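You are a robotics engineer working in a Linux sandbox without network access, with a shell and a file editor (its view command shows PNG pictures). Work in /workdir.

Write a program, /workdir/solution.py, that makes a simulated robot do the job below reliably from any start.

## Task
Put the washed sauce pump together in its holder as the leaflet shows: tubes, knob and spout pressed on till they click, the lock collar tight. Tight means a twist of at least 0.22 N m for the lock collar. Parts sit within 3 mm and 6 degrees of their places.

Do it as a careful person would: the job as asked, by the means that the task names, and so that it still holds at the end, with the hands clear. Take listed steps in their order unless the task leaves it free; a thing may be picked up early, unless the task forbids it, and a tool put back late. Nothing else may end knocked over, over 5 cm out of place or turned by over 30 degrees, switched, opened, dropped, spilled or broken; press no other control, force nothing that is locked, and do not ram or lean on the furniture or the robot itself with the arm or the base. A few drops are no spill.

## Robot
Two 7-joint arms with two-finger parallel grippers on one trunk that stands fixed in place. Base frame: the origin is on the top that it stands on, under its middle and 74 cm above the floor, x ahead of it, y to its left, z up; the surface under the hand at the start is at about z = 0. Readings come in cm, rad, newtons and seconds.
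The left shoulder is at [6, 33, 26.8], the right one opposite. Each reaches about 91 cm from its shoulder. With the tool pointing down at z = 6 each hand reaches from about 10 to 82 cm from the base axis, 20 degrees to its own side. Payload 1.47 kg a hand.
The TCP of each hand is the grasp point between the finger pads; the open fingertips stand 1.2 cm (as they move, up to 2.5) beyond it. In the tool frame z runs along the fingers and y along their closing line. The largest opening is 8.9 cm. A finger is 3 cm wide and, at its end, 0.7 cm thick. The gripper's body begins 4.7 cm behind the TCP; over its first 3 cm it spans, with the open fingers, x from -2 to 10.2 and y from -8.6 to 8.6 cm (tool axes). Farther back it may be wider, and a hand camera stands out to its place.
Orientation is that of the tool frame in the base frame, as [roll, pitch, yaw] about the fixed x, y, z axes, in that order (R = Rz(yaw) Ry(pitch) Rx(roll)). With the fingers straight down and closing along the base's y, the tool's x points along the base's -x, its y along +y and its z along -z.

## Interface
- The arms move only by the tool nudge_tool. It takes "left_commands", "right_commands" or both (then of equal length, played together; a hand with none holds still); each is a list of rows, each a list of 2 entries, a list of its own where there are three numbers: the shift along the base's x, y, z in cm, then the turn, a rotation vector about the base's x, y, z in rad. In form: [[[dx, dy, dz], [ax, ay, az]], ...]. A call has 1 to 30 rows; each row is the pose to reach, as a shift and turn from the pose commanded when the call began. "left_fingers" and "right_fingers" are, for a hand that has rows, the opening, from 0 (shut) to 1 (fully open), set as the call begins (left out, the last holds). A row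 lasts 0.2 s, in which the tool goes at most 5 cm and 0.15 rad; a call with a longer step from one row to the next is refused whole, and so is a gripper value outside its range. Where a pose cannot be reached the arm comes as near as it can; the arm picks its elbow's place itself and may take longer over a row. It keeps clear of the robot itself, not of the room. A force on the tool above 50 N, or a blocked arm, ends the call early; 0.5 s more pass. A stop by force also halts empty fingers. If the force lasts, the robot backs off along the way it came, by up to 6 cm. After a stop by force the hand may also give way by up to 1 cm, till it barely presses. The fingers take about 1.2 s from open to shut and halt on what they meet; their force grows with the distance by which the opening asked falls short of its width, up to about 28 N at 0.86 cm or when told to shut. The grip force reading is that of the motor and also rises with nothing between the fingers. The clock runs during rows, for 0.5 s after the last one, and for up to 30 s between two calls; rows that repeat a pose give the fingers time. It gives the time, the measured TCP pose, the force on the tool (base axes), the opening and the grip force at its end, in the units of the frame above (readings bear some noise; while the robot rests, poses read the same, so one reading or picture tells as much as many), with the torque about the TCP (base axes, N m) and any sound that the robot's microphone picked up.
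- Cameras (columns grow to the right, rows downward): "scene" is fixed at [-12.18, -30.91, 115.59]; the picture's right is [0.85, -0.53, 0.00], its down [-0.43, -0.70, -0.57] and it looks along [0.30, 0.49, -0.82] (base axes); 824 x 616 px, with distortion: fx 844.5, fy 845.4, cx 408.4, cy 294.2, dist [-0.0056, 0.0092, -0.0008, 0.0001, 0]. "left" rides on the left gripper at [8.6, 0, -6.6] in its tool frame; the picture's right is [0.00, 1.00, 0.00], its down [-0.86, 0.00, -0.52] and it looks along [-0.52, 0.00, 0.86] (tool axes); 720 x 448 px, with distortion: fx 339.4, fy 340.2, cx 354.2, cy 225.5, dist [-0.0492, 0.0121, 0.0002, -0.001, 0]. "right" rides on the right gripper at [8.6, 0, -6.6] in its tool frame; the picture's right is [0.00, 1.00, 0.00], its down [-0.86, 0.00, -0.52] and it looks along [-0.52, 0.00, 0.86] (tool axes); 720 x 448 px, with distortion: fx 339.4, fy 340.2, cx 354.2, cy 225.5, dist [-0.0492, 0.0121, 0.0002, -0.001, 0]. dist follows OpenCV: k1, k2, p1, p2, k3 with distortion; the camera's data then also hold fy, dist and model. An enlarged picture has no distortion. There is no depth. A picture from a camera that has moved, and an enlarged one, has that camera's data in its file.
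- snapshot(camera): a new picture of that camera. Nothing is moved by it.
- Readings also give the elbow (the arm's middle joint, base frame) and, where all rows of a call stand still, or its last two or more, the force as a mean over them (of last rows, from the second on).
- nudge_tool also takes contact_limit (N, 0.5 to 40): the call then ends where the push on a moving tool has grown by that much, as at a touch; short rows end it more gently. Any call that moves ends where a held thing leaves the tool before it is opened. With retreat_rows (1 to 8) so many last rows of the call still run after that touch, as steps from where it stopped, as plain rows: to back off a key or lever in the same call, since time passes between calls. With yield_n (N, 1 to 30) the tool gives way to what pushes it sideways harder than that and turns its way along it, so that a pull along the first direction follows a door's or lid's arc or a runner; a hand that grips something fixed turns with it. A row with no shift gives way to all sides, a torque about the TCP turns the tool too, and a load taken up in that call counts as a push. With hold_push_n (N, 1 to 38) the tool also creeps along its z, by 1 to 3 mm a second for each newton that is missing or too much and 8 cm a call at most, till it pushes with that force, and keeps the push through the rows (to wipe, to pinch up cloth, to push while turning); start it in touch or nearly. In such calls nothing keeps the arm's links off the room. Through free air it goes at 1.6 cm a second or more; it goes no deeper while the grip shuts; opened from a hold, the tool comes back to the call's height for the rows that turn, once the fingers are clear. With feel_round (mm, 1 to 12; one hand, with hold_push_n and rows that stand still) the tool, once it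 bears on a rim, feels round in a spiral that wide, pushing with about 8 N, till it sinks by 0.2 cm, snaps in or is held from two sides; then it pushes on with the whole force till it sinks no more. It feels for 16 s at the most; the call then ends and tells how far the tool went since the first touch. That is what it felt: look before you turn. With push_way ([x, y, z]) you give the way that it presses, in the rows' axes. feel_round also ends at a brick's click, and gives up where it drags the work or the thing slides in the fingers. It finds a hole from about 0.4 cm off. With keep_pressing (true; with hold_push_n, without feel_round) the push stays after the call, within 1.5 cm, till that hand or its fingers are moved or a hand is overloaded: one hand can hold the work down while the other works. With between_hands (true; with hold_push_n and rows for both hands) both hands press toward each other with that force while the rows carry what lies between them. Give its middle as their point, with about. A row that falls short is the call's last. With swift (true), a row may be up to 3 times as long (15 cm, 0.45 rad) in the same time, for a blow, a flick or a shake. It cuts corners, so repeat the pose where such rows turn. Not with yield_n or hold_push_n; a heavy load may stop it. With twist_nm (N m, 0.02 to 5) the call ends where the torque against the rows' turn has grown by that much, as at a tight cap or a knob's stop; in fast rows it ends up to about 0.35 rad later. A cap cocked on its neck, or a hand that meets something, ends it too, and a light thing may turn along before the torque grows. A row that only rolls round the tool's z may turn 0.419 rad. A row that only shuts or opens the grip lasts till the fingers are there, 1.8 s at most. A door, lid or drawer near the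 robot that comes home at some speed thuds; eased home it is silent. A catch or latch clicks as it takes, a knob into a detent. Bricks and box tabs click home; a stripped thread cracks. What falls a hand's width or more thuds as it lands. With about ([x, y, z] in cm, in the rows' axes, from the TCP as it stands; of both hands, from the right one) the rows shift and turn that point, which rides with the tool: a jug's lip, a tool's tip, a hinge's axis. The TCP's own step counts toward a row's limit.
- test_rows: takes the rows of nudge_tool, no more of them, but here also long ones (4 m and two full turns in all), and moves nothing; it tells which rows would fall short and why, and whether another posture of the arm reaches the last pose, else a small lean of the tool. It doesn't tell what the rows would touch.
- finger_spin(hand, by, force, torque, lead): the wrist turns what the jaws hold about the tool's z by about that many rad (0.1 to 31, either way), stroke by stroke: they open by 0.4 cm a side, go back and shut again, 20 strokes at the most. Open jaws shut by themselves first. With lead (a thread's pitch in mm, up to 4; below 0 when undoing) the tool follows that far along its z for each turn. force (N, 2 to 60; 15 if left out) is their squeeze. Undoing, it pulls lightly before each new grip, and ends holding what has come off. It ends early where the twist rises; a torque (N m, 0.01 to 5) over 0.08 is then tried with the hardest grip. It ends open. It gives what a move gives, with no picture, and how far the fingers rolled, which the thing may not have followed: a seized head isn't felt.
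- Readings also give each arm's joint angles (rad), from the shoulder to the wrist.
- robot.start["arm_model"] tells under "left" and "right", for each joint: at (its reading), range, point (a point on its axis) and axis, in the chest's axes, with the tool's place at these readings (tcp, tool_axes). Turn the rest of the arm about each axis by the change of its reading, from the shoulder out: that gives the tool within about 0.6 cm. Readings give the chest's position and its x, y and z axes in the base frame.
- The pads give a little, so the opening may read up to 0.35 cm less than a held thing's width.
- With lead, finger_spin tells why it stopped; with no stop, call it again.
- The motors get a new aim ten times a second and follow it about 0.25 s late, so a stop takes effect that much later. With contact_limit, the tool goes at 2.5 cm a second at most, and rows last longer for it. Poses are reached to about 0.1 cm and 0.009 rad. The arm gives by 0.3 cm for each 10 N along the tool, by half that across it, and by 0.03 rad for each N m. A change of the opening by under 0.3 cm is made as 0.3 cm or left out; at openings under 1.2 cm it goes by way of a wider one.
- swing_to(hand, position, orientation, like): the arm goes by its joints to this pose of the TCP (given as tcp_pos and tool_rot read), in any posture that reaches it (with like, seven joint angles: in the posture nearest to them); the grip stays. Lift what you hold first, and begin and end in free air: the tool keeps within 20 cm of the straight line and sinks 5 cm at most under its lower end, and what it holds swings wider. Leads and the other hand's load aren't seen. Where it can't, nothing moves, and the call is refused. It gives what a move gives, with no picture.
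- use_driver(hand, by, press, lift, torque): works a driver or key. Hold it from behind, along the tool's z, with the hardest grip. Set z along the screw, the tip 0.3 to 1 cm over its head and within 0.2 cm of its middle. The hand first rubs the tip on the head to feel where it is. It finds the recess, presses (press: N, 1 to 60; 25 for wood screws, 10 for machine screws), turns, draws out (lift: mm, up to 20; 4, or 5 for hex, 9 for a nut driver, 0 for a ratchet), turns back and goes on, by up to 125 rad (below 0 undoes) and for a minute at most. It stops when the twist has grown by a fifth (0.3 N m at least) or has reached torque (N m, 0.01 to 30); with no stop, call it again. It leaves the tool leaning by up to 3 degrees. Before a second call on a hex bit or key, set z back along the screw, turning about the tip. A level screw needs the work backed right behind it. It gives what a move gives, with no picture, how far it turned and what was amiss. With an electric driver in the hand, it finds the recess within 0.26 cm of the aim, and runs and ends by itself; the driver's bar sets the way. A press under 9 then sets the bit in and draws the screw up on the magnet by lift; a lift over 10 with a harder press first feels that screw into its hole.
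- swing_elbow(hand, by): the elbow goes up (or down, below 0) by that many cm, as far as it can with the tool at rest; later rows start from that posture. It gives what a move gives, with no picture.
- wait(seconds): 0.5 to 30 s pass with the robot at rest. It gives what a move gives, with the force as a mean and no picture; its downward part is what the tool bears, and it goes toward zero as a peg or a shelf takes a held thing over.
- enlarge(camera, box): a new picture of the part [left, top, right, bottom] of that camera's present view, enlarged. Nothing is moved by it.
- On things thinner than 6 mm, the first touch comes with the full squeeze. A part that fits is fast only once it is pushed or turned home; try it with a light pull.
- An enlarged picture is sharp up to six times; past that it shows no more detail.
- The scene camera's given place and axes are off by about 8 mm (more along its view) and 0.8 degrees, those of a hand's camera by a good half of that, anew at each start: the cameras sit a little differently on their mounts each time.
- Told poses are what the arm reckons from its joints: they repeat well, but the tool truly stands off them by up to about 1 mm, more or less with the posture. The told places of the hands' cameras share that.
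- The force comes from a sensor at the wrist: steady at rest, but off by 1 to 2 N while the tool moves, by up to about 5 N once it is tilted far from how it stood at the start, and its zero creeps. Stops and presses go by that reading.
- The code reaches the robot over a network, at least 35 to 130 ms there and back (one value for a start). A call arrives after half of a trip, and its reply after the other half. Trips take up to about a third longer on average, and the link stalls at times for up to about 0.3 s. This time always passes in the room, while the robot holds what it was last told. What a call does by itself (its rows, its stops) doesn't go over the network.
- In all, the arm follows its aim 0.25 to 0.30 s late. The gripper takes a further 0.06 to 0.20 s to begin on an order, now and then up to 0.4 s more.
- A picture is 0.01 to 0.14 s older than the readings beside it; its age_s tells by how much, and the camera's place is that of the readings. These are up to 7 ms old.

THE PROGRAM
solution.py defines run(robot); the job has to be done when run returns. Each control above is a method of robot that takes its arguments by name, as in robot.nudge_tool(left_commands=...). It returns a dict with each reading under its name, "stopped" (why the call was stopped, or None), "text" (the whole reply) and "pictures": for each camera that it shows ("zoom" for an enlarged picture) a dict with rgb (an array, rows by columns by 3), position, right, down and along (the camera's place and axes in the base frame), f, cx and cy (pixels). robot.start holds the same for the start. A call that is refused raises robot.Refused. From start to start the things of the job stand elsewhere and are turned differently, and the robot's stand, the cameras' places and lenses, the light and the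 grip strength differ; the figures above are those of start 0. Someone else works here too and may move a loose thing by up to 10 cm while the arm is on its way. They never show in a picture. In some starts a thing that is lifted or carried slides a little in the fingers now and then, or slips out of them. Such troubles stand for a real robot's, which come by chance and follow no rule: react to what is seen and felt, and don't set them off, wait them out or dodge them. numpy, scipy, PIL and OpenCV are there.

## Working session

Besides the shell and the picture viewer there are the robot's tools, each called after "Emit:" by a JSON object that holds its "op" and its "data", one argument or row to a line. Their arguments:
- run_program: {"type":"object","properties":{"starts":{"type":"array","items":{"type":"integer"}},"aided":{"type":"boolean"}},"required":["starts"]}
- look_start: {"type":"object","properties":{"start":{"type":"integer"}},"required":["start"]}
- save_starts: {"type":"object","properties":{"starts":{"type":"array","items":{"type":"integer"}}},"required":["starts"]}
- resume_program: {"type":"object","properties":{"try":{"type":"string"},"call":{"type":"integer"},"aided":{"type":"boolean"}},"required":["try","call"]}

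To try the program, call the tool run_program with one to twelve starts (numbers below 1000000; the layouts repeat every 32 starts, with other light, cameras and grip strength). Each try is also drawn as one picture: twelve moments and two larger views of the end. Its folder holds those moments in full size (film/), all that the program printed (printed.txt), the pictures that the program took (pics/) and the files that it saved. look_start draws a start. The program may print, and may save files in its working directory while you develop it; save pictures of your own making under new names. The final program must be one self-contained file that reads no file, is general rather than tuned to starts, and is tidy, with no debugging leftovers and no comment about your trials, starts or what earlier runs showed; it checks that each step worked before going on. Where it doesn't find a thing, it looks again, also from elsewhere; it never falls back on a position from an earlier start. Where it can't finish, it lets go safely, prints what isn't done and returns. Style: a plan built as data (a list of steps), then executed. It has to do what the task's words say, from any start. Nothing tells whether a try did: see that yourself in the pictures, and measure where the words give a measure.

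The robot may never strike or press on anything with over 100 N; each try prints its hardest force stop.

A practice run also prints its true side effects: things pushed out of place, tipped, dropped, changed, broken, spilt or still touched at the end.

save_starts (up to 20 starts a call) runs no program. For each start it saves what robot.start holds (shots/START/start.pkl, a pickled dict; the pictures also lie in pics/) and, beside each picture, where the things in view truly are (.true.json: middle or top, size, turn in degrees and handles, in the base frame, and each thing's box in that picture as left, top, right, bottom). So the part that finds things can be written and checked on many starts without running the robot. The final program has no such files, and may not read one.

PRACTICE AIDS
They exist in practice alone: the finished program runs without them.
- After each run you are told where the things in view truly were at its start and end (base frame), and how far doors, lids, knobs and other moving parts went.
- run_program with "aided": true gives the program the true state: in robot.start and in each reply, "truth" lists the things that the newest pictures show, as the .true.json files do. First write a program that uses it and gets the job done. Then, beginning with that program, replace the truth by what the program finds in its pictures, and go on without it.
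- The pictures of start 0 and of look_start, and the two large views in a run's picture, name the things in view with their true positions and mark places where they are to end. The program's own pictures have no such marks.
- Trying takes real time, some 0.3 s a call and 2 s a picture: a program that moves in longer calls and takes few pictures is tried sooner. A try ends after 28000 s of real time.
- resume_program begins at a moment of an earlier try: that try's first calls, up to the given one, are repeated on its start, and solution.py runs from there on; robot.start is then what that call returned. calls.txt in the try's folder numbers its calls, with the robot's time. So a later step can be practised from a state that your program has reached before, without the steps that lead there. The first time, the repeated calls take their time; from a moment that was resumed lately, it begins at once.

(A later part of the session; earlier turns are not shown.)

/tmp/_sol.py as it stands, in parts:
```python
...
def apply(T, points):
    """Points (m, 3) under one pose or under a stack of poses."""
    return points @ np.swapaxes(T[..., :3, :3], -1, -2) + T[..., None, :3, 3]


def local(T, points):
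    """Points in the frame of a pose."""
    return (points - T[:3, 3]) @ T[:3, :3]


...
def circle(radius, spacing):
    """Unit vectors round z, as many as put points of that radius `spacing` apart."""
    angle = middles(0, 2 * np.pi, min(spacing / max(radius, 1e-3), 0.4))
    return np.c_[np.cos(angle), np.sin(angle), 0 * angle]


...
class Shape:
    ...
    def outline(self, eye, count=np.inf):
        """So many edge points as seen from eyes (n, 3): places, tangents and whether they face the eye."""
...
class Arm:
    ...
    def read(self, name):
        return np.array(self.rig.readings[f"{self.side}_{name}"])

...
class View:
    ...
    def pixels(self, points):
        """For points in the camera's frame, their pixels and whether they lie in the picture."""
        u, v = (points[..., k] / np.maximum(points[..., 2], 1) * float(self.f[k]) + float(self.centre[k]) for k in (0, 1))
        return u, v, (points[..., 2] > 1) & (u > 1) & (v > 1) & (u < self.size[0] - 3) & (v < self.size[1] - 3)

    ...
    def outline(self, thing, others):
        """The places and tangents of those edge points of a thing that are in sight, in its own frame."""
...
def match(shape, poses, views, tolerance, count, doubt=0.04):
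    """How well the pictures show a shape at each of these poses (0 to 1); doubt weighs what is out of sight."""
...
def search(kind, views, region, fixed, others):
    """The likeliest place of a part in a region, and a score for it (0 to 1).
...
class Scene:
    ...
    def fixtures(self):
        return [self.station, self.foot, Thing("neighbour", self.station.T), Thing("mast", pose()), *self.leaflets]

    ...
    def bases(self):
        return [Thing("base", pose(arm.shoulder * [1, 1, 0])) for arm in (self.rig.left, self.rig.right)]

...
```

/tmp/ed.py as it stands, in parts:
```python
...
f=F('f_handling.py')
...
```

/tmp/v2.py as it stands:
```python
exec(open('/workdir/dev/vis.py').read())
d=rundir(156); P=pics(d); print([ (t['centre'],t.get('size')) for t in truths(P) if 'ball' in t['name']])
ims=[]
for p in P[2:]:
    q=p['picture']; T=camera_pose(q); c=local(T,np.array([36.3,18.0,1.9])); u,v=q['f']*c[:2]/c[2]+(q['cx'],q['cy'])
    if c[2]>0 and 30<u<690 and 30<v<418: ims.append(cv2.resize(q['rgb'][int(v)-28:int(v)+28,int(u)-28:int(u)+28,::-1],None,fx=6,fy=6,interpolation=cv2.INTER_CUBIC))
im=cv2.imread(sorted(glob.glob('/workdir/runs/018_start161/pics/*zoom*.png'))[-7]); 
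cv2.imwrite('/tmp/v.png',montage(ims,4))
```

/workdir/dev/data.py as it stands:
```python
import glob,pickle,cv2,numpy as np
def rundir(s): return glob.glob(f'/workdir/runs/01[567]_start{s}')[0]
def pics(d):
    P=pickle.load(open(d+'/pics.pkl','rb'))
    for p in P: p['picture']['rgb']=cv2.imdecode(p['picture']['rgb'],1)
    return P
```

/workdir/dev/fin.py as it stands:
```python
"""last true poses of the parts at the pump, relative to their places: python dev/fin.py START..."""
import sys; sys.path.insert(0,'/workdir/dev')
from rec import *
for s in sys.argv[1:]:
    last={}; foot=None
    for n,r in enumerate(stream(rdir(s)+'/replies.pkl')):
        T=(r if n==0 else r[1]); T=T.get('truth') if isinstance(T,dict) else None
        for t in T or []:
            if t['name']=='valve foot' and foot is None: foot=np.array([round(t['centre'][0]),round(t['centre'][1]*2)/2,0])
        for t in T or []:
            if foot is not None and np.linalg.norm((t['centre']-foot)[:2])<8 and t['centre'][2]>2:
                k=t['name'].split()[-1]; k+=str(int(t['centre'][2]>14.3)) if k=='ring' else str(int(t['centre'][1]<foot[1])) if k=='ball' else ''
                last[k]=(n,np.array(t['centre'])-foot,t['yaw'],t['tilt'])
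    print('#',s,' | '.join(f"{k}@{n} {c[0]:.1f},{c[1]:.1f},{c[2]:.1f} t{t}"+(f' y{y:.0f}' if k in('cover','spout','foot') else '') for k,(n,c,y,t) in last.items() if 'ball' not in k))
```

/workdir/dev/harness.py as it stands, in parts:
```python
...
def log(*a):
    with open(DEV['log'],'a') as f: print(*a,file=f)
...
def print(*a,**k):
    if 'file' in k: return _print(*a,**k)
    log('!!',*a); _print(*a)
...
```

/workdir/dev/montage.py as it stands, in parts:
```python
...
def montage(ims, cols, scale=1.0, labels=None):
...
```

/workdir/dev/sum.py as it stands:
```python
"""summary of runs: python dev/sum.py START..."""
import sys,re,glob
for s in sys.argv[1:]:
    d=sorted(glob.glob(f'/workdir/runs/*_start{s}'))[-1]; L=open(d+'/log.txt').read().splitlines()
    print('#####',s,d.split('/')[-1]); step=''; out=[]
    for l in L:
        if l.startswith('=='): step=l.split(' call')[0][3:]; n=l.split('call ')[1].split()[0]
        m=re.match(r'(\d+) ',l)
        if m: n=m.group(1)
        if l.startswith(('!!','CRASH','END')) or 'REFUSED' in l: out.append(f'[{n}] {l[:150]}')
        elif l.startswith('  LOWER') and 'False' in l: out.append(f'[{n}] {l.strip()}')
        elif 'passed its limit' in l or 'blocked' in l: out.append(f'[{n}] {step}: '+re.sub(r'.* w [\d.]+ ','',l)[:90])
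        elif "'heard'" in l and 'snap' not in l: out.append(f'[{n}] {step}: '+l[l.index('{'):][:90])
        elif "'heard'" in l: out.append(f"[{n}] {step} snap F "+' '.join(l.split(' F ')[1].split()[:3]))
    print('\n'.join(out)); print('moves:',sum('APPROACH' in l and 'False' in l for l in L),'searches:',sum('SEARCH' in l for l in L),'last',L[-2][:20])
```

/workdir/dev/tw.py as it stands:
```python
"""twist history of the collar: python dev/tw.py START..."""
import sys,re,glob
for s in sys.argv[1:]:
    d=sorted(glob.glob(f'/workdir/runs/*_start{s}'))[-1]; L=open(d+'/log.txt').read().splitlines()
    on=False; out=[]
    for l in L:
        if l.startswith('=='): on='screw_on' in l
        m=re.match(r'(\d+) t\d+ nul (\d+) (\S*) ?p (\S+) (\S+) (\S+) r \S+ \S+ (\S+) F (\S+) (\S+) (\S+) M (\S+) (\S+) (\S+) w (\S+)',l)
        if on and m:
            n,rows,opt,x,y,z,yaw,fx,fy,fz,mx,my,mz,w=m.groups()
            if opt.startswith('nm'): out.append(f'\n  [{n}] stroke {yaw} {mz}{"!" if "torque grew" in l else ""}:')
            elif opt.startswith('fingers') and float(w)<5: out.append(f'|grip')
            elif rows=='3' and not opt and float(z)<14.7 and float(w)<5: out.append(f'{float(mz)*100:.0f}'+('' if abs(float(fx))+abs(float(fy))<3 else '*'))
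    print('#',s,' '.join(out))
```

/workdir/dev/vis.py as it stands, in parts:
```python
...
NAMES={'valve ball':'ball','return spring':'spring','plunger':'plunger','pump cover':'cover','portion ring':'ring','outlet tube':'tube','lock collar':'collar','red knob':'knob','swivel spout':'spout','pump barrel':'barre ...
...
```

Emit:
{"op": "run_program", "data": {
  "starts": [171,172,173,175],
  "aided": true
}}

```text
start 171: the program ran to its end; ended at 831 s after 561 calls; force stops 0; side effects: none; picture: runs/022_start171/film.png
truly, at the start (base frame, cm): valve ball middle [21.5, 4.0, 0.7], turned 90.0 degrees; valve ball middle [40.2, 9.4, 0.7], turned -65.0 degrees; return spring middle [47.6, 33.3, 2.3], turned -134.0 degrees; plunger middle [23.6, -10.8, 5.0], turned -68.0 degrees; pump cover middle [28.0, 28.3, 1.2], turned 54.0 degrees; portion ring middle [38.3, -27.5, 0.6], turned 48.0 degrees; portion ring middle [40.3, -18.1, 0.6], turned 22.0 degrees; pump barrel middle [16.7, 25.1, 2.1], turned 160.0 degrees; outlet tube middle [44.5, 17.5, 6.8], turned -90.0 degrees; lock collar middle [21.6, -27.8, 0.9], turned -24.0 degrees; red knob middle [19.6, 9.1, 1.5], turned -177.0 degrees; swivel spout middle [50.9, -26.3, 1.6], turned -44.0 degrees; brass rinse nozzle middle [45.0, -46.5, 1.8], turned -90.0 degrees; grey wash jet middle [40.0, -46.5, 1.8], turned -90.0 degrees; grey wash jet middle [45.0, -41.5, 1.8], turned -90.0 degrees; brass rinse nozzle middle [40.0, -41.5, 1.8], turned -90.0 degrees
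truly, at the end (base frame, cm): plunger middle [30.1, 3.5, 13.6], turned -159.0 degrees; pump cover middle [30.0, 1.5, 10.9], turned -91.0 degrees; portion ring middle [30.1, 3.5, 14.8], turned -43.0 degrees; portion ring middle [30.1, 3.6, 13.6], turned -159.0 degrees; pump barrel middle [30.0, 3.5, 7.6], turned -107.0 degrees; outlet tube middle [30.0, -1.5, 8.6], turned -122.0 degrees; lock collar middle [30.0, 3.5, 12.2], turned -180.0 degrees; red knob middle [30.1, 3.5, 18.9], turned -73.0 degrees; swivel spout middle [29.9, -4.3, 14.8], turned -90.0 degrees; valve foot middle [30.0, 1.5, 2.3], turned -91.0 degrees; sauce pump leaflet middle [59.3, 1.1, 13.3], turned -88.0 degrees; wide wash arm middle [23.5, -70.5, 1.2], turned -90.0 degrees
the pump is put together

start 172: the program ran to its end; ended at 1066 s after 954 calls; force stops 0; side effects: none; picture: runs/022_start172/film.png
truly, at the start (base frame, cm): valve ball middle [18.7, 14.8, 0.7], turned 75.0 degrees; valve ball middle [20.7, 3.9, 0.7], turned -99.0 degrees; return spring middle [35.0, 20.4, 3.1], turned 32.0 degrees; plunger middle [15.6, 19.2, 1.0], turned -95.0 degrees; pump cover middle [13.2, 8.2, 0.4], turned -90.0 degrees; portion ring middle [41.3, -10.0, 0.6], turned -179.0 degrees; portion ring middle [37.6, -32.8, 0.6], turned 32.0 degrees; pump barrel middle [49.4, 29.4, 2.1], turned -51.0 degrees; outlet tube middle [44.5, 17.5, 6.8], turned -90.0 degrees; lock collar middle [5.0, -13.4, 0.9], turned 145.0 degrees; red knob middle [20.2, -10.1, 1.5], turned 33.0 degrees; swivel spout middle [30.7, -18.2, 1.6], turned -57.0 degrees; valve foot middle [30.0, 1.5, 2.3], turned -90.0 degrees; sauce pump leaflet middle [60.1, 0.7, 13.3], turned -88.0 degrees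; grey wash jet middle [35.0, -41.5, 1.8], turned -90.0 degrees; brass rinse nozzle middle [40.0, -41.5, 1.8], turned -90.0 degrees
truly, at the end (base frame, cm): valve ball middle [29.9, -1.5, 3.3], turned 40.0 degrees; valve ball middle [30.1, 3.4, 3.3], turned -58.0 degrees; return spring middle [35.0, 20.4, 3.1], turned 32.0 degrees; plunger middle [18.2, 10.1, 1.4], turned 51.0 degrees; pump cover middle [15.0, 7.2, 0.4], turned 37.0 degrees; portion ring middle [41.3, -10.0, 0.6], turned -179.0 degrees; portion ring middle [37.6, -32.8, 0.6], turned 32.0 degrees; pump barrel middle [44.5, 36.6, 5.0], turned 122.0 degrees; outlet tube middle [44.5, 17.5, 6.8], turned -90.0 degrees; lock collar middle [5.0, -13.4, 0.9], turned 145.0 degrees; red knob middle [20.2, -10.1, 1.5], turned 33.0 degrees; swivel spout middle [30.7, -18.2, 1.6], turned -57.0 degrees; wide wash arm middle [23.5, -70.5, 1.2], turned -90.0 degrees; sauce pump leaflet middle [60.1, 0.7, 13.3], turned -88.0 degrees
lay_ready cover: the cover left the fingers
lay_ready plunger: the plunger left the fingers
lay_ready plunger: the plunger was not found
lay_ready plunger: the plunger was not found
lay_ready plunger: the plunger was not found
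lay_ready plunger: the plunger was not found
lay_ready plunger: the plunger was not found
lay_ready plunger: the plunger was not found
lay_ready plunger: the plunger was not found
not done: barrel, tube, spring, plunger, cover, collar, ring 1, ring 2, knob, spout

start 173: the program ran to its end; ended at 1069 s after 750 calls; force stops 1, the hardest at 50 N; side effects: none; picture: runs/022_start173/film.png
truly, at the start (base frame, cm): valve ball middle [3.4, 10.8, 0.7], turned 164.0 degrees; valve ball middle [42.8, -6.6, 0.7], turned 149.0 degrees; return spring middle [34.1, -6.5, 2.4], turned 85.0 degrees; plunger middle [31.0, 28.8, 5.8], turned 109.0 degrees; pump cover middle [53.5, 33.5, 0.4], turned -79.0 degrees; portion ring middle [24.2, 10.3, 0.6], turned -98.0 degrees; portion ring middle [46.9, 9.5, 0.6], turned 173.0 degrees; pump barrel middle [14.1, 12.6, 2.1], turned -145.0 degrees; outlet tube middle [44.5, 17.5, 6.8], turned -90.0 degrees; lock collar middle [18.4, -3.3, 0.9], turned -70.0 degrees; red knob middle [42.3, -13.0, 1.5], turned -143.0 degrees; swivel spout middle [42.0, -23.0, 1.6], turned -28.0 degrees; sauce pump leaflet middle [61.4, 1.5, 13.3], turned -90.0 degrees; valve foot middle [30.0, 1.5, 2.3], turned -90.0 degrees
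truly, at the end (base frame, cm): plunger middle [30.0, 3.4, 13.6], turned 39.0 degrees; pump cover middle [29.9, 1.5, 10.9], turned -90.0 degrees; portion ring middle [29.9, 3.4, 13.6], turned 16.0 degrees; portion ring middle [30.0, 3.4, 14.8], turned -145.0 degrees; pump barrel middle [30.0, 3.5, 7.6], turned -141.0 degrees; outlet tube middle [29.9, -1.5, 8.6], turned -134.0 degrees; lock collar middle [30.0, 3.5, 12.2], turned -123.0 degrees; red knob middle [30.0, 3.4, 18.9], turned 37.0 degrees; swivel spout middle [29.9, -4.3, 14.8], turned -90.0 degrees; valve foot middle [29.9, 1.5, 2.3], turned -90.0 degrees; sauce pump leaflet middle [61.4, 1.5, 13.3], turned -90.0 degrees; wide wash arm middle [23.5, -70.5, 1.2], turned -90.0 degrees
lay_ready cover: the fingers did not shut on the cover
lay_ready barrel: the barrel is not where it was
the pump is put together

start 175: the program ran to its end; ended at 1723 s after 1248 calls; force stops 0; side effects: none; picture: runs/022_start175/film.png
truly, at the start (base frame, cm): valve ball middle [38.4, 65.8, 0.7], turned 77.0 degrees; return spring middle [16.7, 28.3, 2.3], turned 108.0 degrees; plunger middle [25.4, 37.1, 1.0], turned 133.0 degrees; pump cover middle [47.2, 37.3, 1.3], turned -88.0 degrees; portion ring middle [11.4, 10.0, 0.6], turned 80.0 degrees; portion ring middle [36.4, 18.6, 0.6], turned 5.0 degrees; pump barrel middle [35.7, 32.8, 2.0], turned -173.0 degrees; outlet tube middle [44.5, 47.5, 6.8], turned -90.0 degrees; lock collar middle [23.5, 12.9, 0.9], turned 133.0 degrees; red knob middle [18.7, -3.1, 1.5], turned -113.0 degrees; swivel spout middle [41.4, 7.6, 1.6], turned 161.0 degrees; valve foot middle [30.0, 31.5, 2.3], turned -90.0 degrees; sauce pump leaflet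 middle [61.4, 31.5, 13.3], turned -90.0 degrees; brass rinse nozzle middle [40.0, -11.5, 1.8], turned -90.0 degrees; grey wash jet middle [35.0, -11.5, 1.8], turned -90.0 degrees; grey wash jet middle [45.0, -11.5, 1.8], turned -90.0 degrees
truly, at the end (base frame, cm): plunger middle [30.2, 33.6, 13.6], turned 101.0 degrees; pump cover middle [30.0, 31.5, 10.9], turned -92.0 degrees; portion ring middle [30.1, 33.6, 14.8], turned 168.0 degrees; portion ring middle [30.1, 33.6, 13.6], turned 96.0 degrees; pump barrel middle [30.1, 33.6, 7.6], turned -58.0 degrees; outlet tube middle [30.0, 28.5, 8.6], turned -106.0 degrees; lock collar middle [30.1, 33.6, 12.2], turned -160.0 degrees; red knob middle [30.2, 33.6, 18.9], turned -113.0 degrees; swivel spout middle [30.3, 25.8, 14.8], turned -84.0 degrees; valve foot middle [30.0, 31.5, 2.3], turned -90.0 degrees; sauce pump leaflet middle [61.4, 31.5, 13.3], turned -90.0 degrees
lay_ready cover: the cover could not be laid ready
press_on spout: it would not go on
the pump is put together
```

```bash
cd /workdir; python dev/sum.py 171 172 173 175; python dev/tw.py 171 173 175 | grep -v '0\.0[0-9]: |grip $'; python dev/fin.py 171 173 175; head -20 runs/022_start171/log.txt | cut -c1-170
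```

```text
##### 171 022_start171
[222] press_on barrel snap F -0.4 -0.8 24.6
[255] press_on tube snap F -1.2 1.0 24.3
[512] press_on knob snap F -1.5 1.4 31.6
[554] press_on spout snap F -2.2 0.4 23.6
[561] !! the pump is put together
[561] END cpu 62
moves: 3 searches: 11 last !! the pump is put t
##### 172 022_start172
[120] lay_ready cover: {'heard': 'thud'}
[120] !! lay_ready cover: the cover left the fingers
[215] !! lay_ready plunger: the plunger left the fingers
[323] !! lay_ready plunger: the plunger was not found
[428] !! lay_ready plunger: the plunger was not found
[533] !! lay_ready plunger: the plunger was not found
[638] !! lay_ready plunger: the plunger was not found
[743] !! lay_ready plunger: the plunger was not found
[848] !! lay_ready plunger: the plunger was not found
[953] !! lay_ready plunger: the plunger was not found
[954] !! not done: barrel, tube, spring, plunger, cover, collar, ring 1, ring 2, knob, spout
[954] END cpu 119
moves: 3 searches: 26 last !! not done: barrel,
##### 173 022_start173
[152] !! lay_ready cover: the fingers did not shut on the cover
[255] !! lay_ready barrel: the barrel is not where it was
[366] press_on barrel snap F 2.5 0.4 12.6
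[399] LOWER tube False height 1.52 held [29.9  -1.89] trim [ 0.03 -0.02  0.  ]
[422] press_on tube snap F 0.9 0.2 23.0
[692] press_on knob snap F -0.2 1.5 22.7
[743] press_on spout: row 2: the force on the tool passed its limit at 50 N (the readings ar {'heard': 'snap'}
[750] !! the pump is put together
[750] END cpu 79
moves: 5 searches: 13 last !! the pump is put t
##### 175 022_start175
[489] !! lay_ready cover: the cover could not be laid ready
[773] press_on barrel snap F 0.7 -0.6 12.9
[815] press_on tube snap F -2.0 -3.5 18.4
[869] LOWER plunger False height 4.08 held [29.91 33.9 ] trim [0.03 0.05 0.  ]
[1122] press_on knob snap F -0.6 -0.6 18.0
[1151] LOWER spout False height 1.33 held [29.94 28.73] trim [ 0.05 -0.01  0.  ]
[1163] LOWER spout False height 1.28 held [29.93 28.71] trim [-0.03 -0.06  0.  ]
[1175] LOWER spout False height 1.33 held [29.99 28.83] trim [0.01 0.09 0.  ]
[1176] !! press_on spout: it would not go on
[1211] LOWER spout False height 1.31 held [29.93 28.81] trim [0.02 0.04 0.  ]
[1241] press_on spout snap F -0.1 0.3 19.4
[1248] !! the pump is put together
[1248] END cpu 125
moves: 15 searches: 19 last !! the pump is put t
# 171 |grip 
  [410] stroke -2.468 -0.18!: |grip
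# 173 |grip 
  [582] stroke -2.454 -0.14!: |grip
# 175 |grip 
  [985] stroke -2.471 0.0: |grip 
  [1021] stroke -2.463 -0.02!: |grip
# 171 foot@561 0.0,0.0,2.3 t0 y-91 | barrel@561 0.0,2.0,7.6 t0 | tube@561 0.0,-3.0,8.6 t0 | spring@561 0.2,2.2,6.4 t0 | plunger@561 0.1,2.0,13.6 t0 | cover@561 0.0,0.0,10.9 t0 y-91 | collar@561 0.0,2.0,12.2 t0 | ring1@561 0.1,2.0,14.8 t0 | ring0@561 0.1,2.1,13.6 t0 | knob@561 0.1,2.0,18.9 t0 | spout@561 -0.1,-5.8,14.8 t0 y-90
# 173 foot@750 -0.1,0.0,2.3 t0 y-90 | barrel@750 0.0,2.0,7.6 t0 | tube@750 -0.1,-3.0,8.6 t0 | spring@750 -0.2,1.8,6.4 t0 | plunger@750 0.0,1.9,13.6 t0 | cover@750 -0.1,0.0,10.9 t0 y-90 | collar@750 0.0,2.0,12.2 t0 | ring1@750 0.0,1.9,14.8 t0 | ring0@750 -0.1,1.9,13.6 t0 | knob@750 0.0,1.9,18.9 t0 | spout@750 -0.1,-5.8,14.8 t0 y-90
# 175 foot@1248 0.0,0.0,2.3 t0 y-90 | barrel@1248 0.1,2.1,7.6 t0 | plunger@1248 0.2,2.1,13.6 t0 | tube@1248 0.0,-3.0,8.6 t0 | spring@1248 0.2,2.0,6.4 t0 | cover@1248 0.0,0.0,10.9 t0 y-92 | collar@1248 0.1,2.1,12.2 t0 | ring1@1248 0.1,2.1,14.8 t0 | ring0@1248 0.1,2.1,13.6 t0 | knob@1248 0.2,2.1,18.9 t0 | spout@1248 0.3,-5.7,14.8 t0 y-84
== survey the table call 0 cpu 1
1 snapshot camera=scene
2 snapshot camera=left
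3 snapshot camera=right
5 t8 nur 27  p 12.01 -65.98 38.05 r 3.141 -0.005 -0.002 F 0.1 0.0 0.0 M 0.0 0.0 0.01 w 8.88  
6 t10 swr 0  p 9.4 -80.77 34.77 r 3.138 0.002 -0.099 F 0.0 0.2 0.2 M -0.03 -0.02 0.0 w 8.88  
8 t13 nul 11  p 46.78 29.1 30.95 r 3.141 -0.004 -2.798 F 0.2 -0.1 -0.1 M 0.02 0.03 0.0 w 8.88  
10 snapshot camera=left
12 t17 nul 9  p 31.06 18.3 30.95 r 3.138 -0.003 3.108 F 0.3 0.1 0.0 M 0.0 0.05 -0.01 w 8.88  
14 snapshot camera=left
16 t20 nul 8  p 24.49 1.71 30.98 r 3.141 -0.002 3.11 F 0.0 0.2 -0.2 M -0.02 0.01 0.0 w 8.88  
18 snapshot camera=left
20 t24 nul 8  p 23.91 -18.3 30.96 r 3.141 -0.004 3.11 F -0.1 0.1 0.2 M -0.02 -0.02 0.0 w 8.88  
22 snapshot camera=left
24 t27 nul 7  p 39.93 -18.91 31.0 r -3.141 0.002 3.11 F -0.1 0.0 -0.1 M 0.0 -0.02 0.0 w 8.88  
26 snapshot camera=left
28 t32 nul 15  p 32.7 -8.46 30.96 r -3.138 -0.002 -1.597 F 0.1 0.0 0.1 M -0.01 0.01 0.0 w 8.88  
30 snapshot camera=left
32 t37 nul 15  p 41.85 -17.61 30.97 r -3.14 0.004 -0.029 F 0.1 0.1 -0.1 M -0.02 0.01 0.0 w 8.88  
34 snapshot camera=left
```

View /workdir/runs/022_start172/film.png

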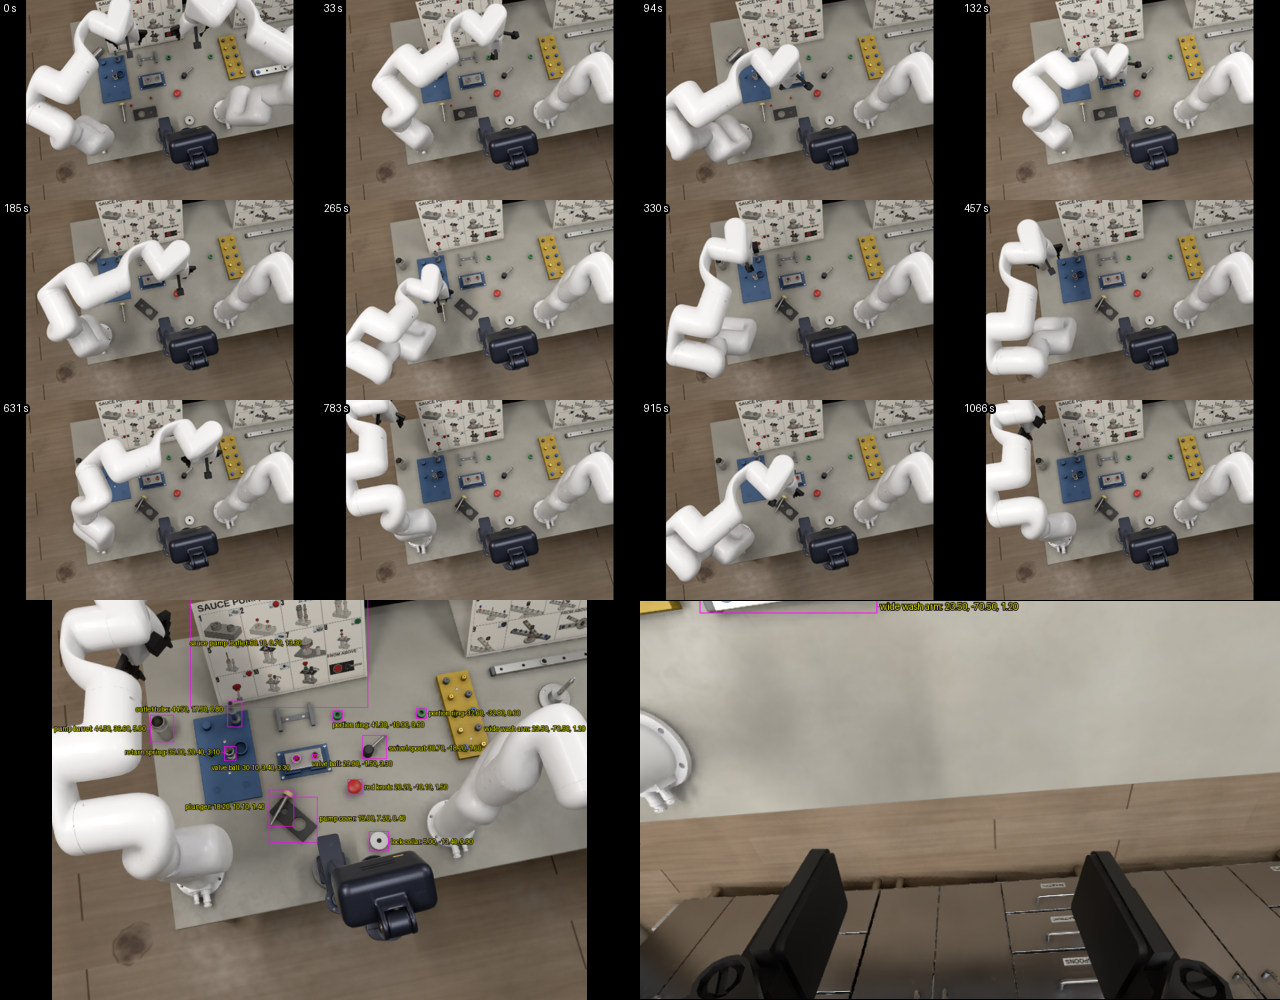

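```bash
cd /workdir && grep -nE "SEARCH|!!|shown cover" runs/022_start172/log.txt | sed -n 12,50p | cut -c1-150; cat dev/t1.py | head -30; cat dev/v2.py
```

```text
119:  shown cover 0.78 sight 0.64 views 1
125:!! lay_ready cover: the cover left the fingers
169:  SEARCH cover 0.80 [15.18  7.36  0.4 ] lean 0.0 err [-0.02  0.06  0.  ] tilt 0
213:!! lay_ready plunger: the plunger left the fingers
249:  shown cover 0.48 sight 5.74 views 12
251:  SEARCH plunger 0.35 [18.19 10.01  1.04] lean 96.0 err [-0.01 -0.09 -0.36] tilt 91
289:  shown cover 0.45 sight 7.03 views 12
291:  SEARCH plunger 0.36 [18.06  9.77  1.56] lean 91.8 err [-0.14 -0.33  0.16] tilt 91
292:!! lay_ready plunger: the plunger was not found
325:  shown cover 0.47 sight 5.76 views 12
327:  SEARCH plunger 0.36 [18.05  9.83  1.49] lean 91.7 err [-0.15 -0.27  0.09] tilt 91
365:  shown cover 0.44 sight 7.03 views 12
367:  SEARCH plunger 0.30 [18.07  9.9   1.04] lean 96.0 err [-0.13 -0.2  -0.36] tilt 91
368:!! lay_ready plunger: the plunger was not found
401:  shown cover 0.47 sight 5.74 views 12
403:  SEARCH plunger 0.29 [18.32 10.19  1.04] lean 96.0 err [ 0.12  0.09 -0.36] tilt 91
441:  shown cover 0.45 sight 7.02 views 12
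443:  SEARCH plunger 0.35 [17.97  9.95  1.46] lean 89.7 err [-0.23 -0.15  0.06] tilt 91
444:!! lay_ready plunger: the plunger was not found
477:  shown cover 0.46 sight 5.79 views 12
479:  SEARCH plunger 0.36 [18.18 10.02  1.04] lean 96.0 err [-0.02 -0.08 -0.36] tilt 91
517:  shown cover 0.44 sight 7.04 views 12
519:  SEARCH plunger 0.34 [18.21 10.05  1.04] lean 96.0 err [ 0.01 -0.05 -0.36] tilt 91
520:!! lay_ready plunger: the plunger was not found
553:  shown cover 0.46 sight 5.74 views 12
555:  SEARCH plunger 0.34 [18.17 10.03  1.04] lean 96.0 err [-0.03 -0.07 -0.36] tilt 91
593:  shown cover 0.45 sight 7.03 views 12
595:  SEARCH plunger 0.34 [18.21 10.06  1.04] lean 96.0 err [ 0.01 -0.04 -0.36] tilt 91
596:!! lay_ready plunger: the plunger was not found
629:  shown cover 0.47 sight 5.76 views 12
631:  SEARCH plunger 0.36 [18.2  10.02  1.04] lean 96.0 err [-0.   -0.08 -0.36] tilt 91
669:  shown cover 0.45 sight 7.04 views 12
671:  SEARCH plunger 0.32 [18.19 10.06  1.04] lean 96.0 err [-0.01 -0.04 -0.36] tilt 91
672:!! lay_ready plunger: the plunger was not found
705:  shown cover 0.47 sight 5.75 views 12
707:  SEARCH plunger 0.35 [18.07  9.79  1.51] lean 92.1 err [-0.13 -0.31  0.11] tilt 91
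745:  shown cover 0.44 sight 7.04 views 12
747:  SEARCH plunger 0.35 [18.09  9.78  1.56] lean 91.0 err [-0.11 -0.32  0.16] tilt 91
748:!! lay_ready plunger: the plunger was not found
import sys; sys.path.insert(0,'/workdir/dev')
from rec import *
d=rdir(sys.argv[1]); last={}
for n,r in enumerate(stream(d+'/replies.pkl')):
    if n==0 or isinstance(r[1],str) or not r[1].get('pictures'): continue
    out=[]
    for t in r[1].get('truth') or []:
        if t['name'] in sys.argv[2].split(',') and t['centre'][2]>float(sys.argv[3]) and abs(t['centre'][0]-30)<5.5:
            s=f"{t['name'].split()[-1]} {t['centre']} t{t['tilt']} y{t['yaw']}"
            if last.get(t['name'])!=s: out.append(s); last[t['name']]=s
    if out: print(n,' | '.join(out))
print(r[0]); 
"""overlay of all known parts on pictures: python dev/v2.py START n..."""
exec(open('/workdir/dev/vis.py').read()); from rec import *
R=Run(sys.argv[1],S); ims=[]
for n in map(int,sys.argv[2:]):
    n=min(R.states,key=lambda k:abs(k-n))
    B,v,tr=R.at(n); sc=B.scene; th=list(sc.parts.values())+([B.arm.held] if B.arm.load else [])
    ims.append(cv2.resize(overlay(v,th,sc.fixtures()),(720,448))); print(n)
cv2.imwrite('/tmp/v.png',montage(ims,2,labels=sys.argv[2:]))
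```

```bash
cd /workdir && sed -n 196,252p runs/022_start172/log.txt | grep -vE "snapshot" | cut -c1-170 | head -24; cat > dev/surv.py <<'EOF'
"""views of a survey from a recorded run: import and use survey(start, last_call)"""
exec(open('/workdir/dev/vis.py').read()); from rec import *
def survey(R,last,count=12):
    ns=[n for n in sorted(R.states) if n<=last][-count:]
    out=[R.at(n) for n in ns]; B=out[-1][0]; views=[o[1] for o in out]
    truth={}
    for o in out:
        for t in o[2] or []:
            if t['name'] in NAMES: truth[(t['name'],tuple(np.round(t['centre'],0)))]=t
    return B,views,list(truth.values())
def crops(views,things,others,centre,half=8,size=300):
    ims=[]
    for v in views:
        p=local(v.camera,np.array([centre],float)); u,w,ok=v.pixels(p)
        if not ok[0]: continue
        h=half*v.f[0]/p[0,2]; sc=size/(2*h); M=np.array([[sc,0,size/2-sc*u[0]],[0,sc,size/2-sc*w[0]]])
        im=cv2.warpAffine(v.image[...,::-1].copy(),M,(size,size),flags=cv2.INTER_CUBIC)
        for t in things:
            pl=apply(t.T,v.outline(t,[o for o in (*things,*others) if o is not t])[0]); a,b,_=v.pixels(local(v.camera,pl))
            for x,y in zip(a,b): cv2.circle(im,(int((sc*x+M[0,2])*16),int((sc*y+M[1,2])*16)),12,(255,0,255),-1,cv2.LINE_AA,4)
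        ims.append(im)
    return ims
EOF
python - <<'EOF'
exec(open('/workdir/dev/surv.py').read())
R=Run(172,S); B,views,truth=survey(R,270); sc=B.scene
print([(t['name'],t['centre'],t['yaw'],t['tilt']) for t in truth if t['name'] in('plunger','pump cover')])
print(sc.parts['cover'].T)
part,score=search('plunger',views,sc.spots,sc.fixtures()+sc.bases(),list(sc.parts.values())); print(score,part.middle)
cv2.imwrite('/tmp/v.png',montage(crops(views,[part,sc.parts['cover']],sc.fixtures(),part.middle,size=400)[:6],3))
EOF
```

```text
  fit barrel q 0.58 moved [-0.02 -0.01  0.  ] [ 0.  -0.   0.2] at [44.24 36.65  4.95] lean 0.0 err [-0.26  0.05 -0.05] tilt 0
  shown barrel 0.50 sight 0.58 views 1
== lay_ready plunger call 203 cpu 53
204 t257 nul 2  p 41.68 41.07 14.54 r 3.138 -1.047 -1.012 F 2.7 -1.8 -1.1 M 0.02 0.13 -0.19 w 5.25  
205 t259 nul 1 fingers=0.55 p 41.68 41.07 14.52 r 3.138 -1.047 -1.012 F 2.9 -1.7 -1.2 M 0.0 0.13 -0.21 w 4.92  
207 t265 nul 30  p 20.76 19.15 9.98 r 3.136 -0.155 3.131 F -0.3 0.6 0.5 M -0.07 -0.03 0.0 w 4.92  
  APPROACH plunger False w 2.9 open 4.9 tilt 9
209 enlarge camera=left box=[146, 14, 558, 271]
  fit plunger q 0.71 moved [-0.07  0.06 -0.12] [-0.  -0.5  0.4] at [15.52 19.28  0.92] lean 96.5 err [-0.08  0.08 -0.08] tilt 96
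  fit plunger q 0.65 moved [-0.03  0.   -0.  ] [ 0.  -0.2  0. ] at [15.47 19.28  1.04] lean 96.8 err [-0.13  0.08  0.04] tilt 96
  fit plunger q 0.64 moved [ 0.01 -0.   -0.  ] [-0. -0. -0.] at [15.48 19.28  1.04] lean 96.0 err [-0.12  0.08  0.04] tilt 96
  shown plunger 0.54 sight 0.70 views 1
210 t269 nul 2 limit=4 p 20.02 19.29 6.08 r 3.136 -0.154 3.129 F -0.1 0.5 0.6 M -0.07 -0.02 0.0 w 4.92  
211 t271 nul 7 limit=4 p 20.07 19.27 3.52 r 3.136 -0.154 3.131 F -0.1 0.4 0.3 M -0.05 -0.01 0.0 w 4.92  
212 t273 nul 1 fingers=0.21 p 20.07 19.27 3.53 r 3.136 -0.154 3.131 F -0.2 0.3 0.6 M -0.05 -0.01 0.0 w 2.8  
213 t273 nul 1  p 20.05 19.32 6.07 r 3.136 -0.154 3.129 F -0.1 0.4 -0.3 M -0.06 -0.03 -0.01 w 2.8  
215 t277 nul 15  p 25.14 5.87 9.48 r 3.135 -0.149 -3.129 F -0.1 0.2 0.3 M -0.02 -0.01 0.0 w 1.93 row 7: the held thing left the tool 
!! lay_ready plunger: the plunger left the fingers
== lay_ready plunger call 215 cpu 55
216 t277 nul 1  p 25.13 5.83 12.5 r 3.138 -0.147 -3.129 F 0.0 0.3 0.4 M -0.04 0.0 -0.01 w 1.93  
217 t279 nul 5  p 25.15 5.88 29.52 r 3.138 -0.147 -3.129 F 0.3 0.3 0.3 M -0.03 0.04 0.0 w 1.93  
218 t281 nul 1 fingers=1.0 p 25.16 5.86 29.52 r 3.138 -0.147 -3.129 F 0.0 0.3 0.3 M -0.03 0.0 0.0 w 8.88  
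220 t284 nul 13  p 45.88 29.53 31.0 r -3.138 -0.005 -2.784 F 0.0 -0.1 0.3 M 0.03 0.01 -0.01 w 8.88  
224 t288 nul 9  p 30.6 17.71 31.01 r 3.138 0.005 -3.141 F 0.0 0.0 0.1 M 0.02 0.02 -0.01 w 8.88  
[('plunger', [18.2, 10.1, 1.4], 51.0, 91), ('pump cover', [15.0, 7.2, 0.4], 37.0, 0)]
[[ 0.78 -0.62 -0.   15.18]
 [ 0.62  0.78 -0.    7.36]
 [ 0.   -0.    1.    0.  ]
 [ 0.    0.    0.    1.  ]]
0.3561666832810731 [18.19 10.01  1.04]
```

View /tmp/v.png

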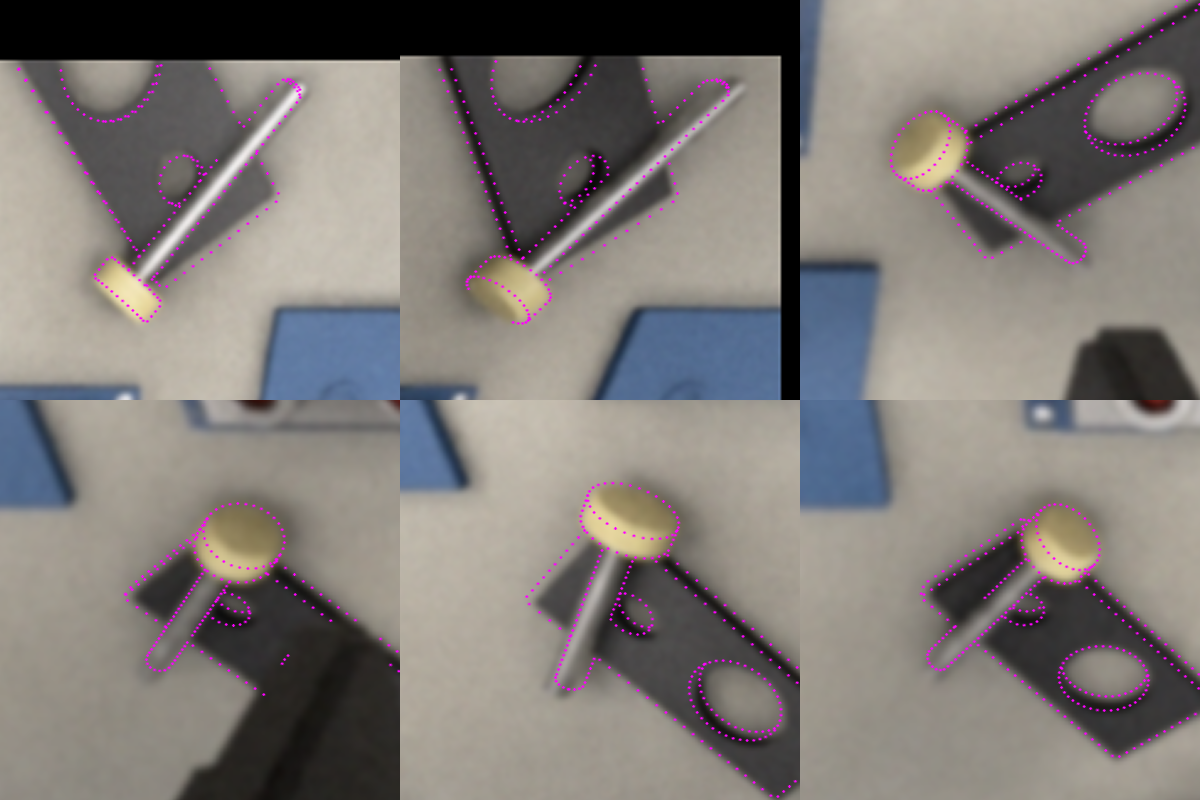

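```bash
cd /workdir && cat > dev/scores.py <<'EOF'
import re,glob,numpy as np,collections
G=collections.defaultdict(lambda:([],[]))
for d in sorted(glob.glob('/workdir/runs/0[12][0-9]_start*')):
    if d.split('/')[-1]<'018': continue
    for l in open(d+'/log.txt'):
        m=re.match(r'  SEARCH (\w+) (\S+) .*err \[(.*)\]',l)
        if m:
            e=np.linalg.norm(np.array(m.group(3).split(),float)); G[m.group(1)][int(e>1.0)].append((float(m.group(2)),d[-3:]))
for k,(t,f) in G.items(): print(k,len(t),'true',[x for x in sorted(t)[:5]],'median',np.median([x[0] for x in t]),'| false',sorted(f)[-4:])
EOF
python dev/scores.py; sed -n '/== lay_ready cover/,/== lay_ready plunger/p' runs/022_start173/log.txt | grep -v -E "snapshot|SEARCH|shown .* views 1[0-9]" | cut -c1-175 | awk '/APPROACH/{c=12} c&&c--' | head -60
```

```text
cover 28 true [(0.54, '168'), (0.56, '162'), (0.59, '175'), (0.61, '175'), (0.69, '170')] median 0.77 | false []
knob 15 true [(0.69, '164'), (0.72, '162'), (0.72, '172'), (0.73, '161'), (0.73, '170')] median 0.76 | false []
spout 16 true [(0.47, '164'), (0.55, '162'), (0.57, '169'), (0.58, '170'), (0.58, '172')] median 0.62 | false []
plunger 31 true [(0.29, '172'), (0.3, '172'), (0.32, '172'), (0.34, '172'), (0.34, '172')] median 0.44 | false []
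barrel 33 true [(0.51, '161'), (0.52, '169'), (0.52, '171'), (0.53, '166'), (0.53, '166')] median 0.55 | false []
ring 33 true [(0.23, '168'), (0.64, '164'), (0.65, '164'), (0.65, '168'), (0.65, '170')] median 0.7 | false []
ball 30 true [(0.68, '161'), (0.73, '161'), (0.74, '164'), (0.74, '164'), (0.75, '169')] median 0.815 | false []
collar 15 true [(0.59, '172'), (0.62, '171'), (0.65, '162'), (0.65, '168'), (0.65, '169')] median 0.69 | false [(0.37, '169'), (0.44, '169'), (0.45, '169'), (0.46, '169')]
spring 17 true [(0.54, '162'), (0.56, '170'), (0.57, '161'), (0.57, '164'), (0.58, '171')] median 0.63 | false []
tube 1 true [(0.57, '167')] median 0.57 | false []
  APPROACH cover False w 5.6 open 7.6 tilt 0
147 enlarge camera=left box=[157, 78, 563, 331]
  fit cover q 0.92 moved [ 0.03  0.12 -0.  ] [0.  0.  0.1] at [53.53 33.32  0.4 ] lean 0.0 err [ 0.03 -0.18 -0.  ] tilt 0
  fit cover q 0.92 moved [-0.  0.  0.] [-0. -0.  0.] at [53.53 33.32  0.4 ] lean 0.0 err [ 0.03 -0.18  0.  ] tilt 0
  shown cover 0.69 sight 0.64 views 1
148 t216 nul 2 limit=4 p 53.48 33.3 4.83 r 3.14 0.004 1.754 F 0.1 0.1 0.1 M -0.01 0.01 0.0 w 7.57  
149 t218 nul 7 limit=4 p 53.54 33.3 2.36 r 3.14 0.004 1.754 F 0.1 -0.1 0.0 M 0.02 0.03 -0.01 w 7.57  
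150 t219 nul 1 fingers=0.52 p 53.55 33.31 2.37 r 3.14 0.004 1.754 F 0.4 -0.1 0.6 M 0.02 0.03 0.0 w 4.56  
151 t220 nul 1 fingers=0.85 p 53.55 33.31 2.37 r 3.14 0.004 1.754 F 0.0 -0.1 0.1 M 0.01 0.0 0.0 w 7.57  
152 t221 nul 1  p 53.48 33.3 5.31 r 3.14 0.004 1.754 F 0.3 -0.2 -0.4 M 0.03 0.03 0.0 w 7.57  
!! lay_ready cover: the fingers did not shut on the cover
== lay_ready cover call 152 cpu 49
  APPROACH cover False w 5.6 open 7.6 tilt 0
217 enlarge camera=left box=[156, 80, 562, 333]
  fit cover q 0.91 moved [0.02 0.11 0.01] [ 0.1  0.1 -0.1] at [57.96 32.18  0.41] lean 0.1 err [ 0.06 -0.22  0.01] tilt 0
  fit cover q 0.91 moved [ 0. -0.  0.] [-0.  0.  0.] at [57.96 32.17  0.4 ] lean 0.0 err [ 0.06 -0.23  0.  ] tilt 0
  shown cover 0.83 sight 0.64 views 1
218 t296 nul 2 limit=4 p 57.96 32.22 4.87 r 3.138 -0.004 1.808 F 0.3 -0.1 -0.1 M 0.01 0.05 -0.01 w 7.57  
219 t298 nul 7 limit=4 p 57.93 32.19 2.33 r 3.138 -0.004 1.808 F 0.3 0.0 0.0 M 0.0 0.04 0.0 w 7.57  
220 t300 nul 1 fingers=0.52 p 57.93 32.19 2.33 r 3.138 -0.004 1.808 F 0.2 0.0 0.3 M 0.03 0.07 0.0 w 5.59  
221 t300 nul 1  p 57.88 32.21 4.87 r 3.138 -0.004 1.808 F 0.6 -0.2 -0.7 M 0.04 0.08 -0.01 w 5.59  
223 t304 nul 11  p 36.88 35.98 3.83 r -3.138 -0.007 2.85 F 0.3 0.2 -0.1 M -0.03 0.05 0.0 w 5.59  
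225 enlarge camera=left box=[92, 112, 629, 446]
  fit cover q 0.87 moved [-0.21 -0.07 -0.08] [-0.3  0.  -0.1] at [36.78 35.92  1.88] lean 0.5 err [ 0.08 -0.18 -0.02] tilt 0
  APPROACH barrel False w 3.6 open 5.6 tilt 27
241 enlarge camera=left box=[179, 80, 539, 304]
  fit barrel q 0.65 moved [-0.02  0.05 -0.05] [-0.3 -0.   0.3] at [14.06 12.42  2.  ] lean 86.8 err [-0.04 -0.18 -0.1 ] tilt 87
  fit barrel q 0.63 moved [ 0.02 -0.02  0.  ] [-0. -0. -0.] at [14.08 12.39  2.05] lean 87.0 err [-0.02 -0.21 -0.05] tilt 87
  shown barrel 0.61 sight 0.61 views 1
242 t328 nul 2 limit=4 p 14.51 11.96 5.64 r -3.141 0.471 -0.871 F -1.1 -0.1 -0.9 M 0.07 -0.11 -0.07 w 5.64  
243 t330 nul 7 limit=4 p 14.5 11.94 3.09 r -3.141 0.471 -0.871 F -1.2 -0.1 -0.9 M 0.07 -0.12 -0.07 w 5.64  
244 t332 nul 1 fingers=0.29 p 14.5 11.94 3.1 r -3.141 0.47 -0.871 F -1.4 0.1 -0.4 M 0.04 -0.15 -0.07 w 3.6  
245 t333 nul 1  p 14.45 11.99 5.65 r -3.141 0.47 -0.871 F -1.2 -0.2 -2.5 M 0.08 -0.11 -0.08 w 3.6  
247 t338 nul 19  p 12.81 -15.25 7.18 r 3.137 -1.048 0.442 F 1.6 -0.4 -2.5 M 0.09 -0.01 0.12 w 3.6  
249 enlarge camera=left box=[139, 169, 586, 447]
  fit barrel q 0.78 moved [ 0.03  0.12 -0.15] [-0.2 -0.3 -0. ] at [ 13.74 -14.99   6.28] lean 0.4 err [-0.06 -0.19 -0.12] tilt 0
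```

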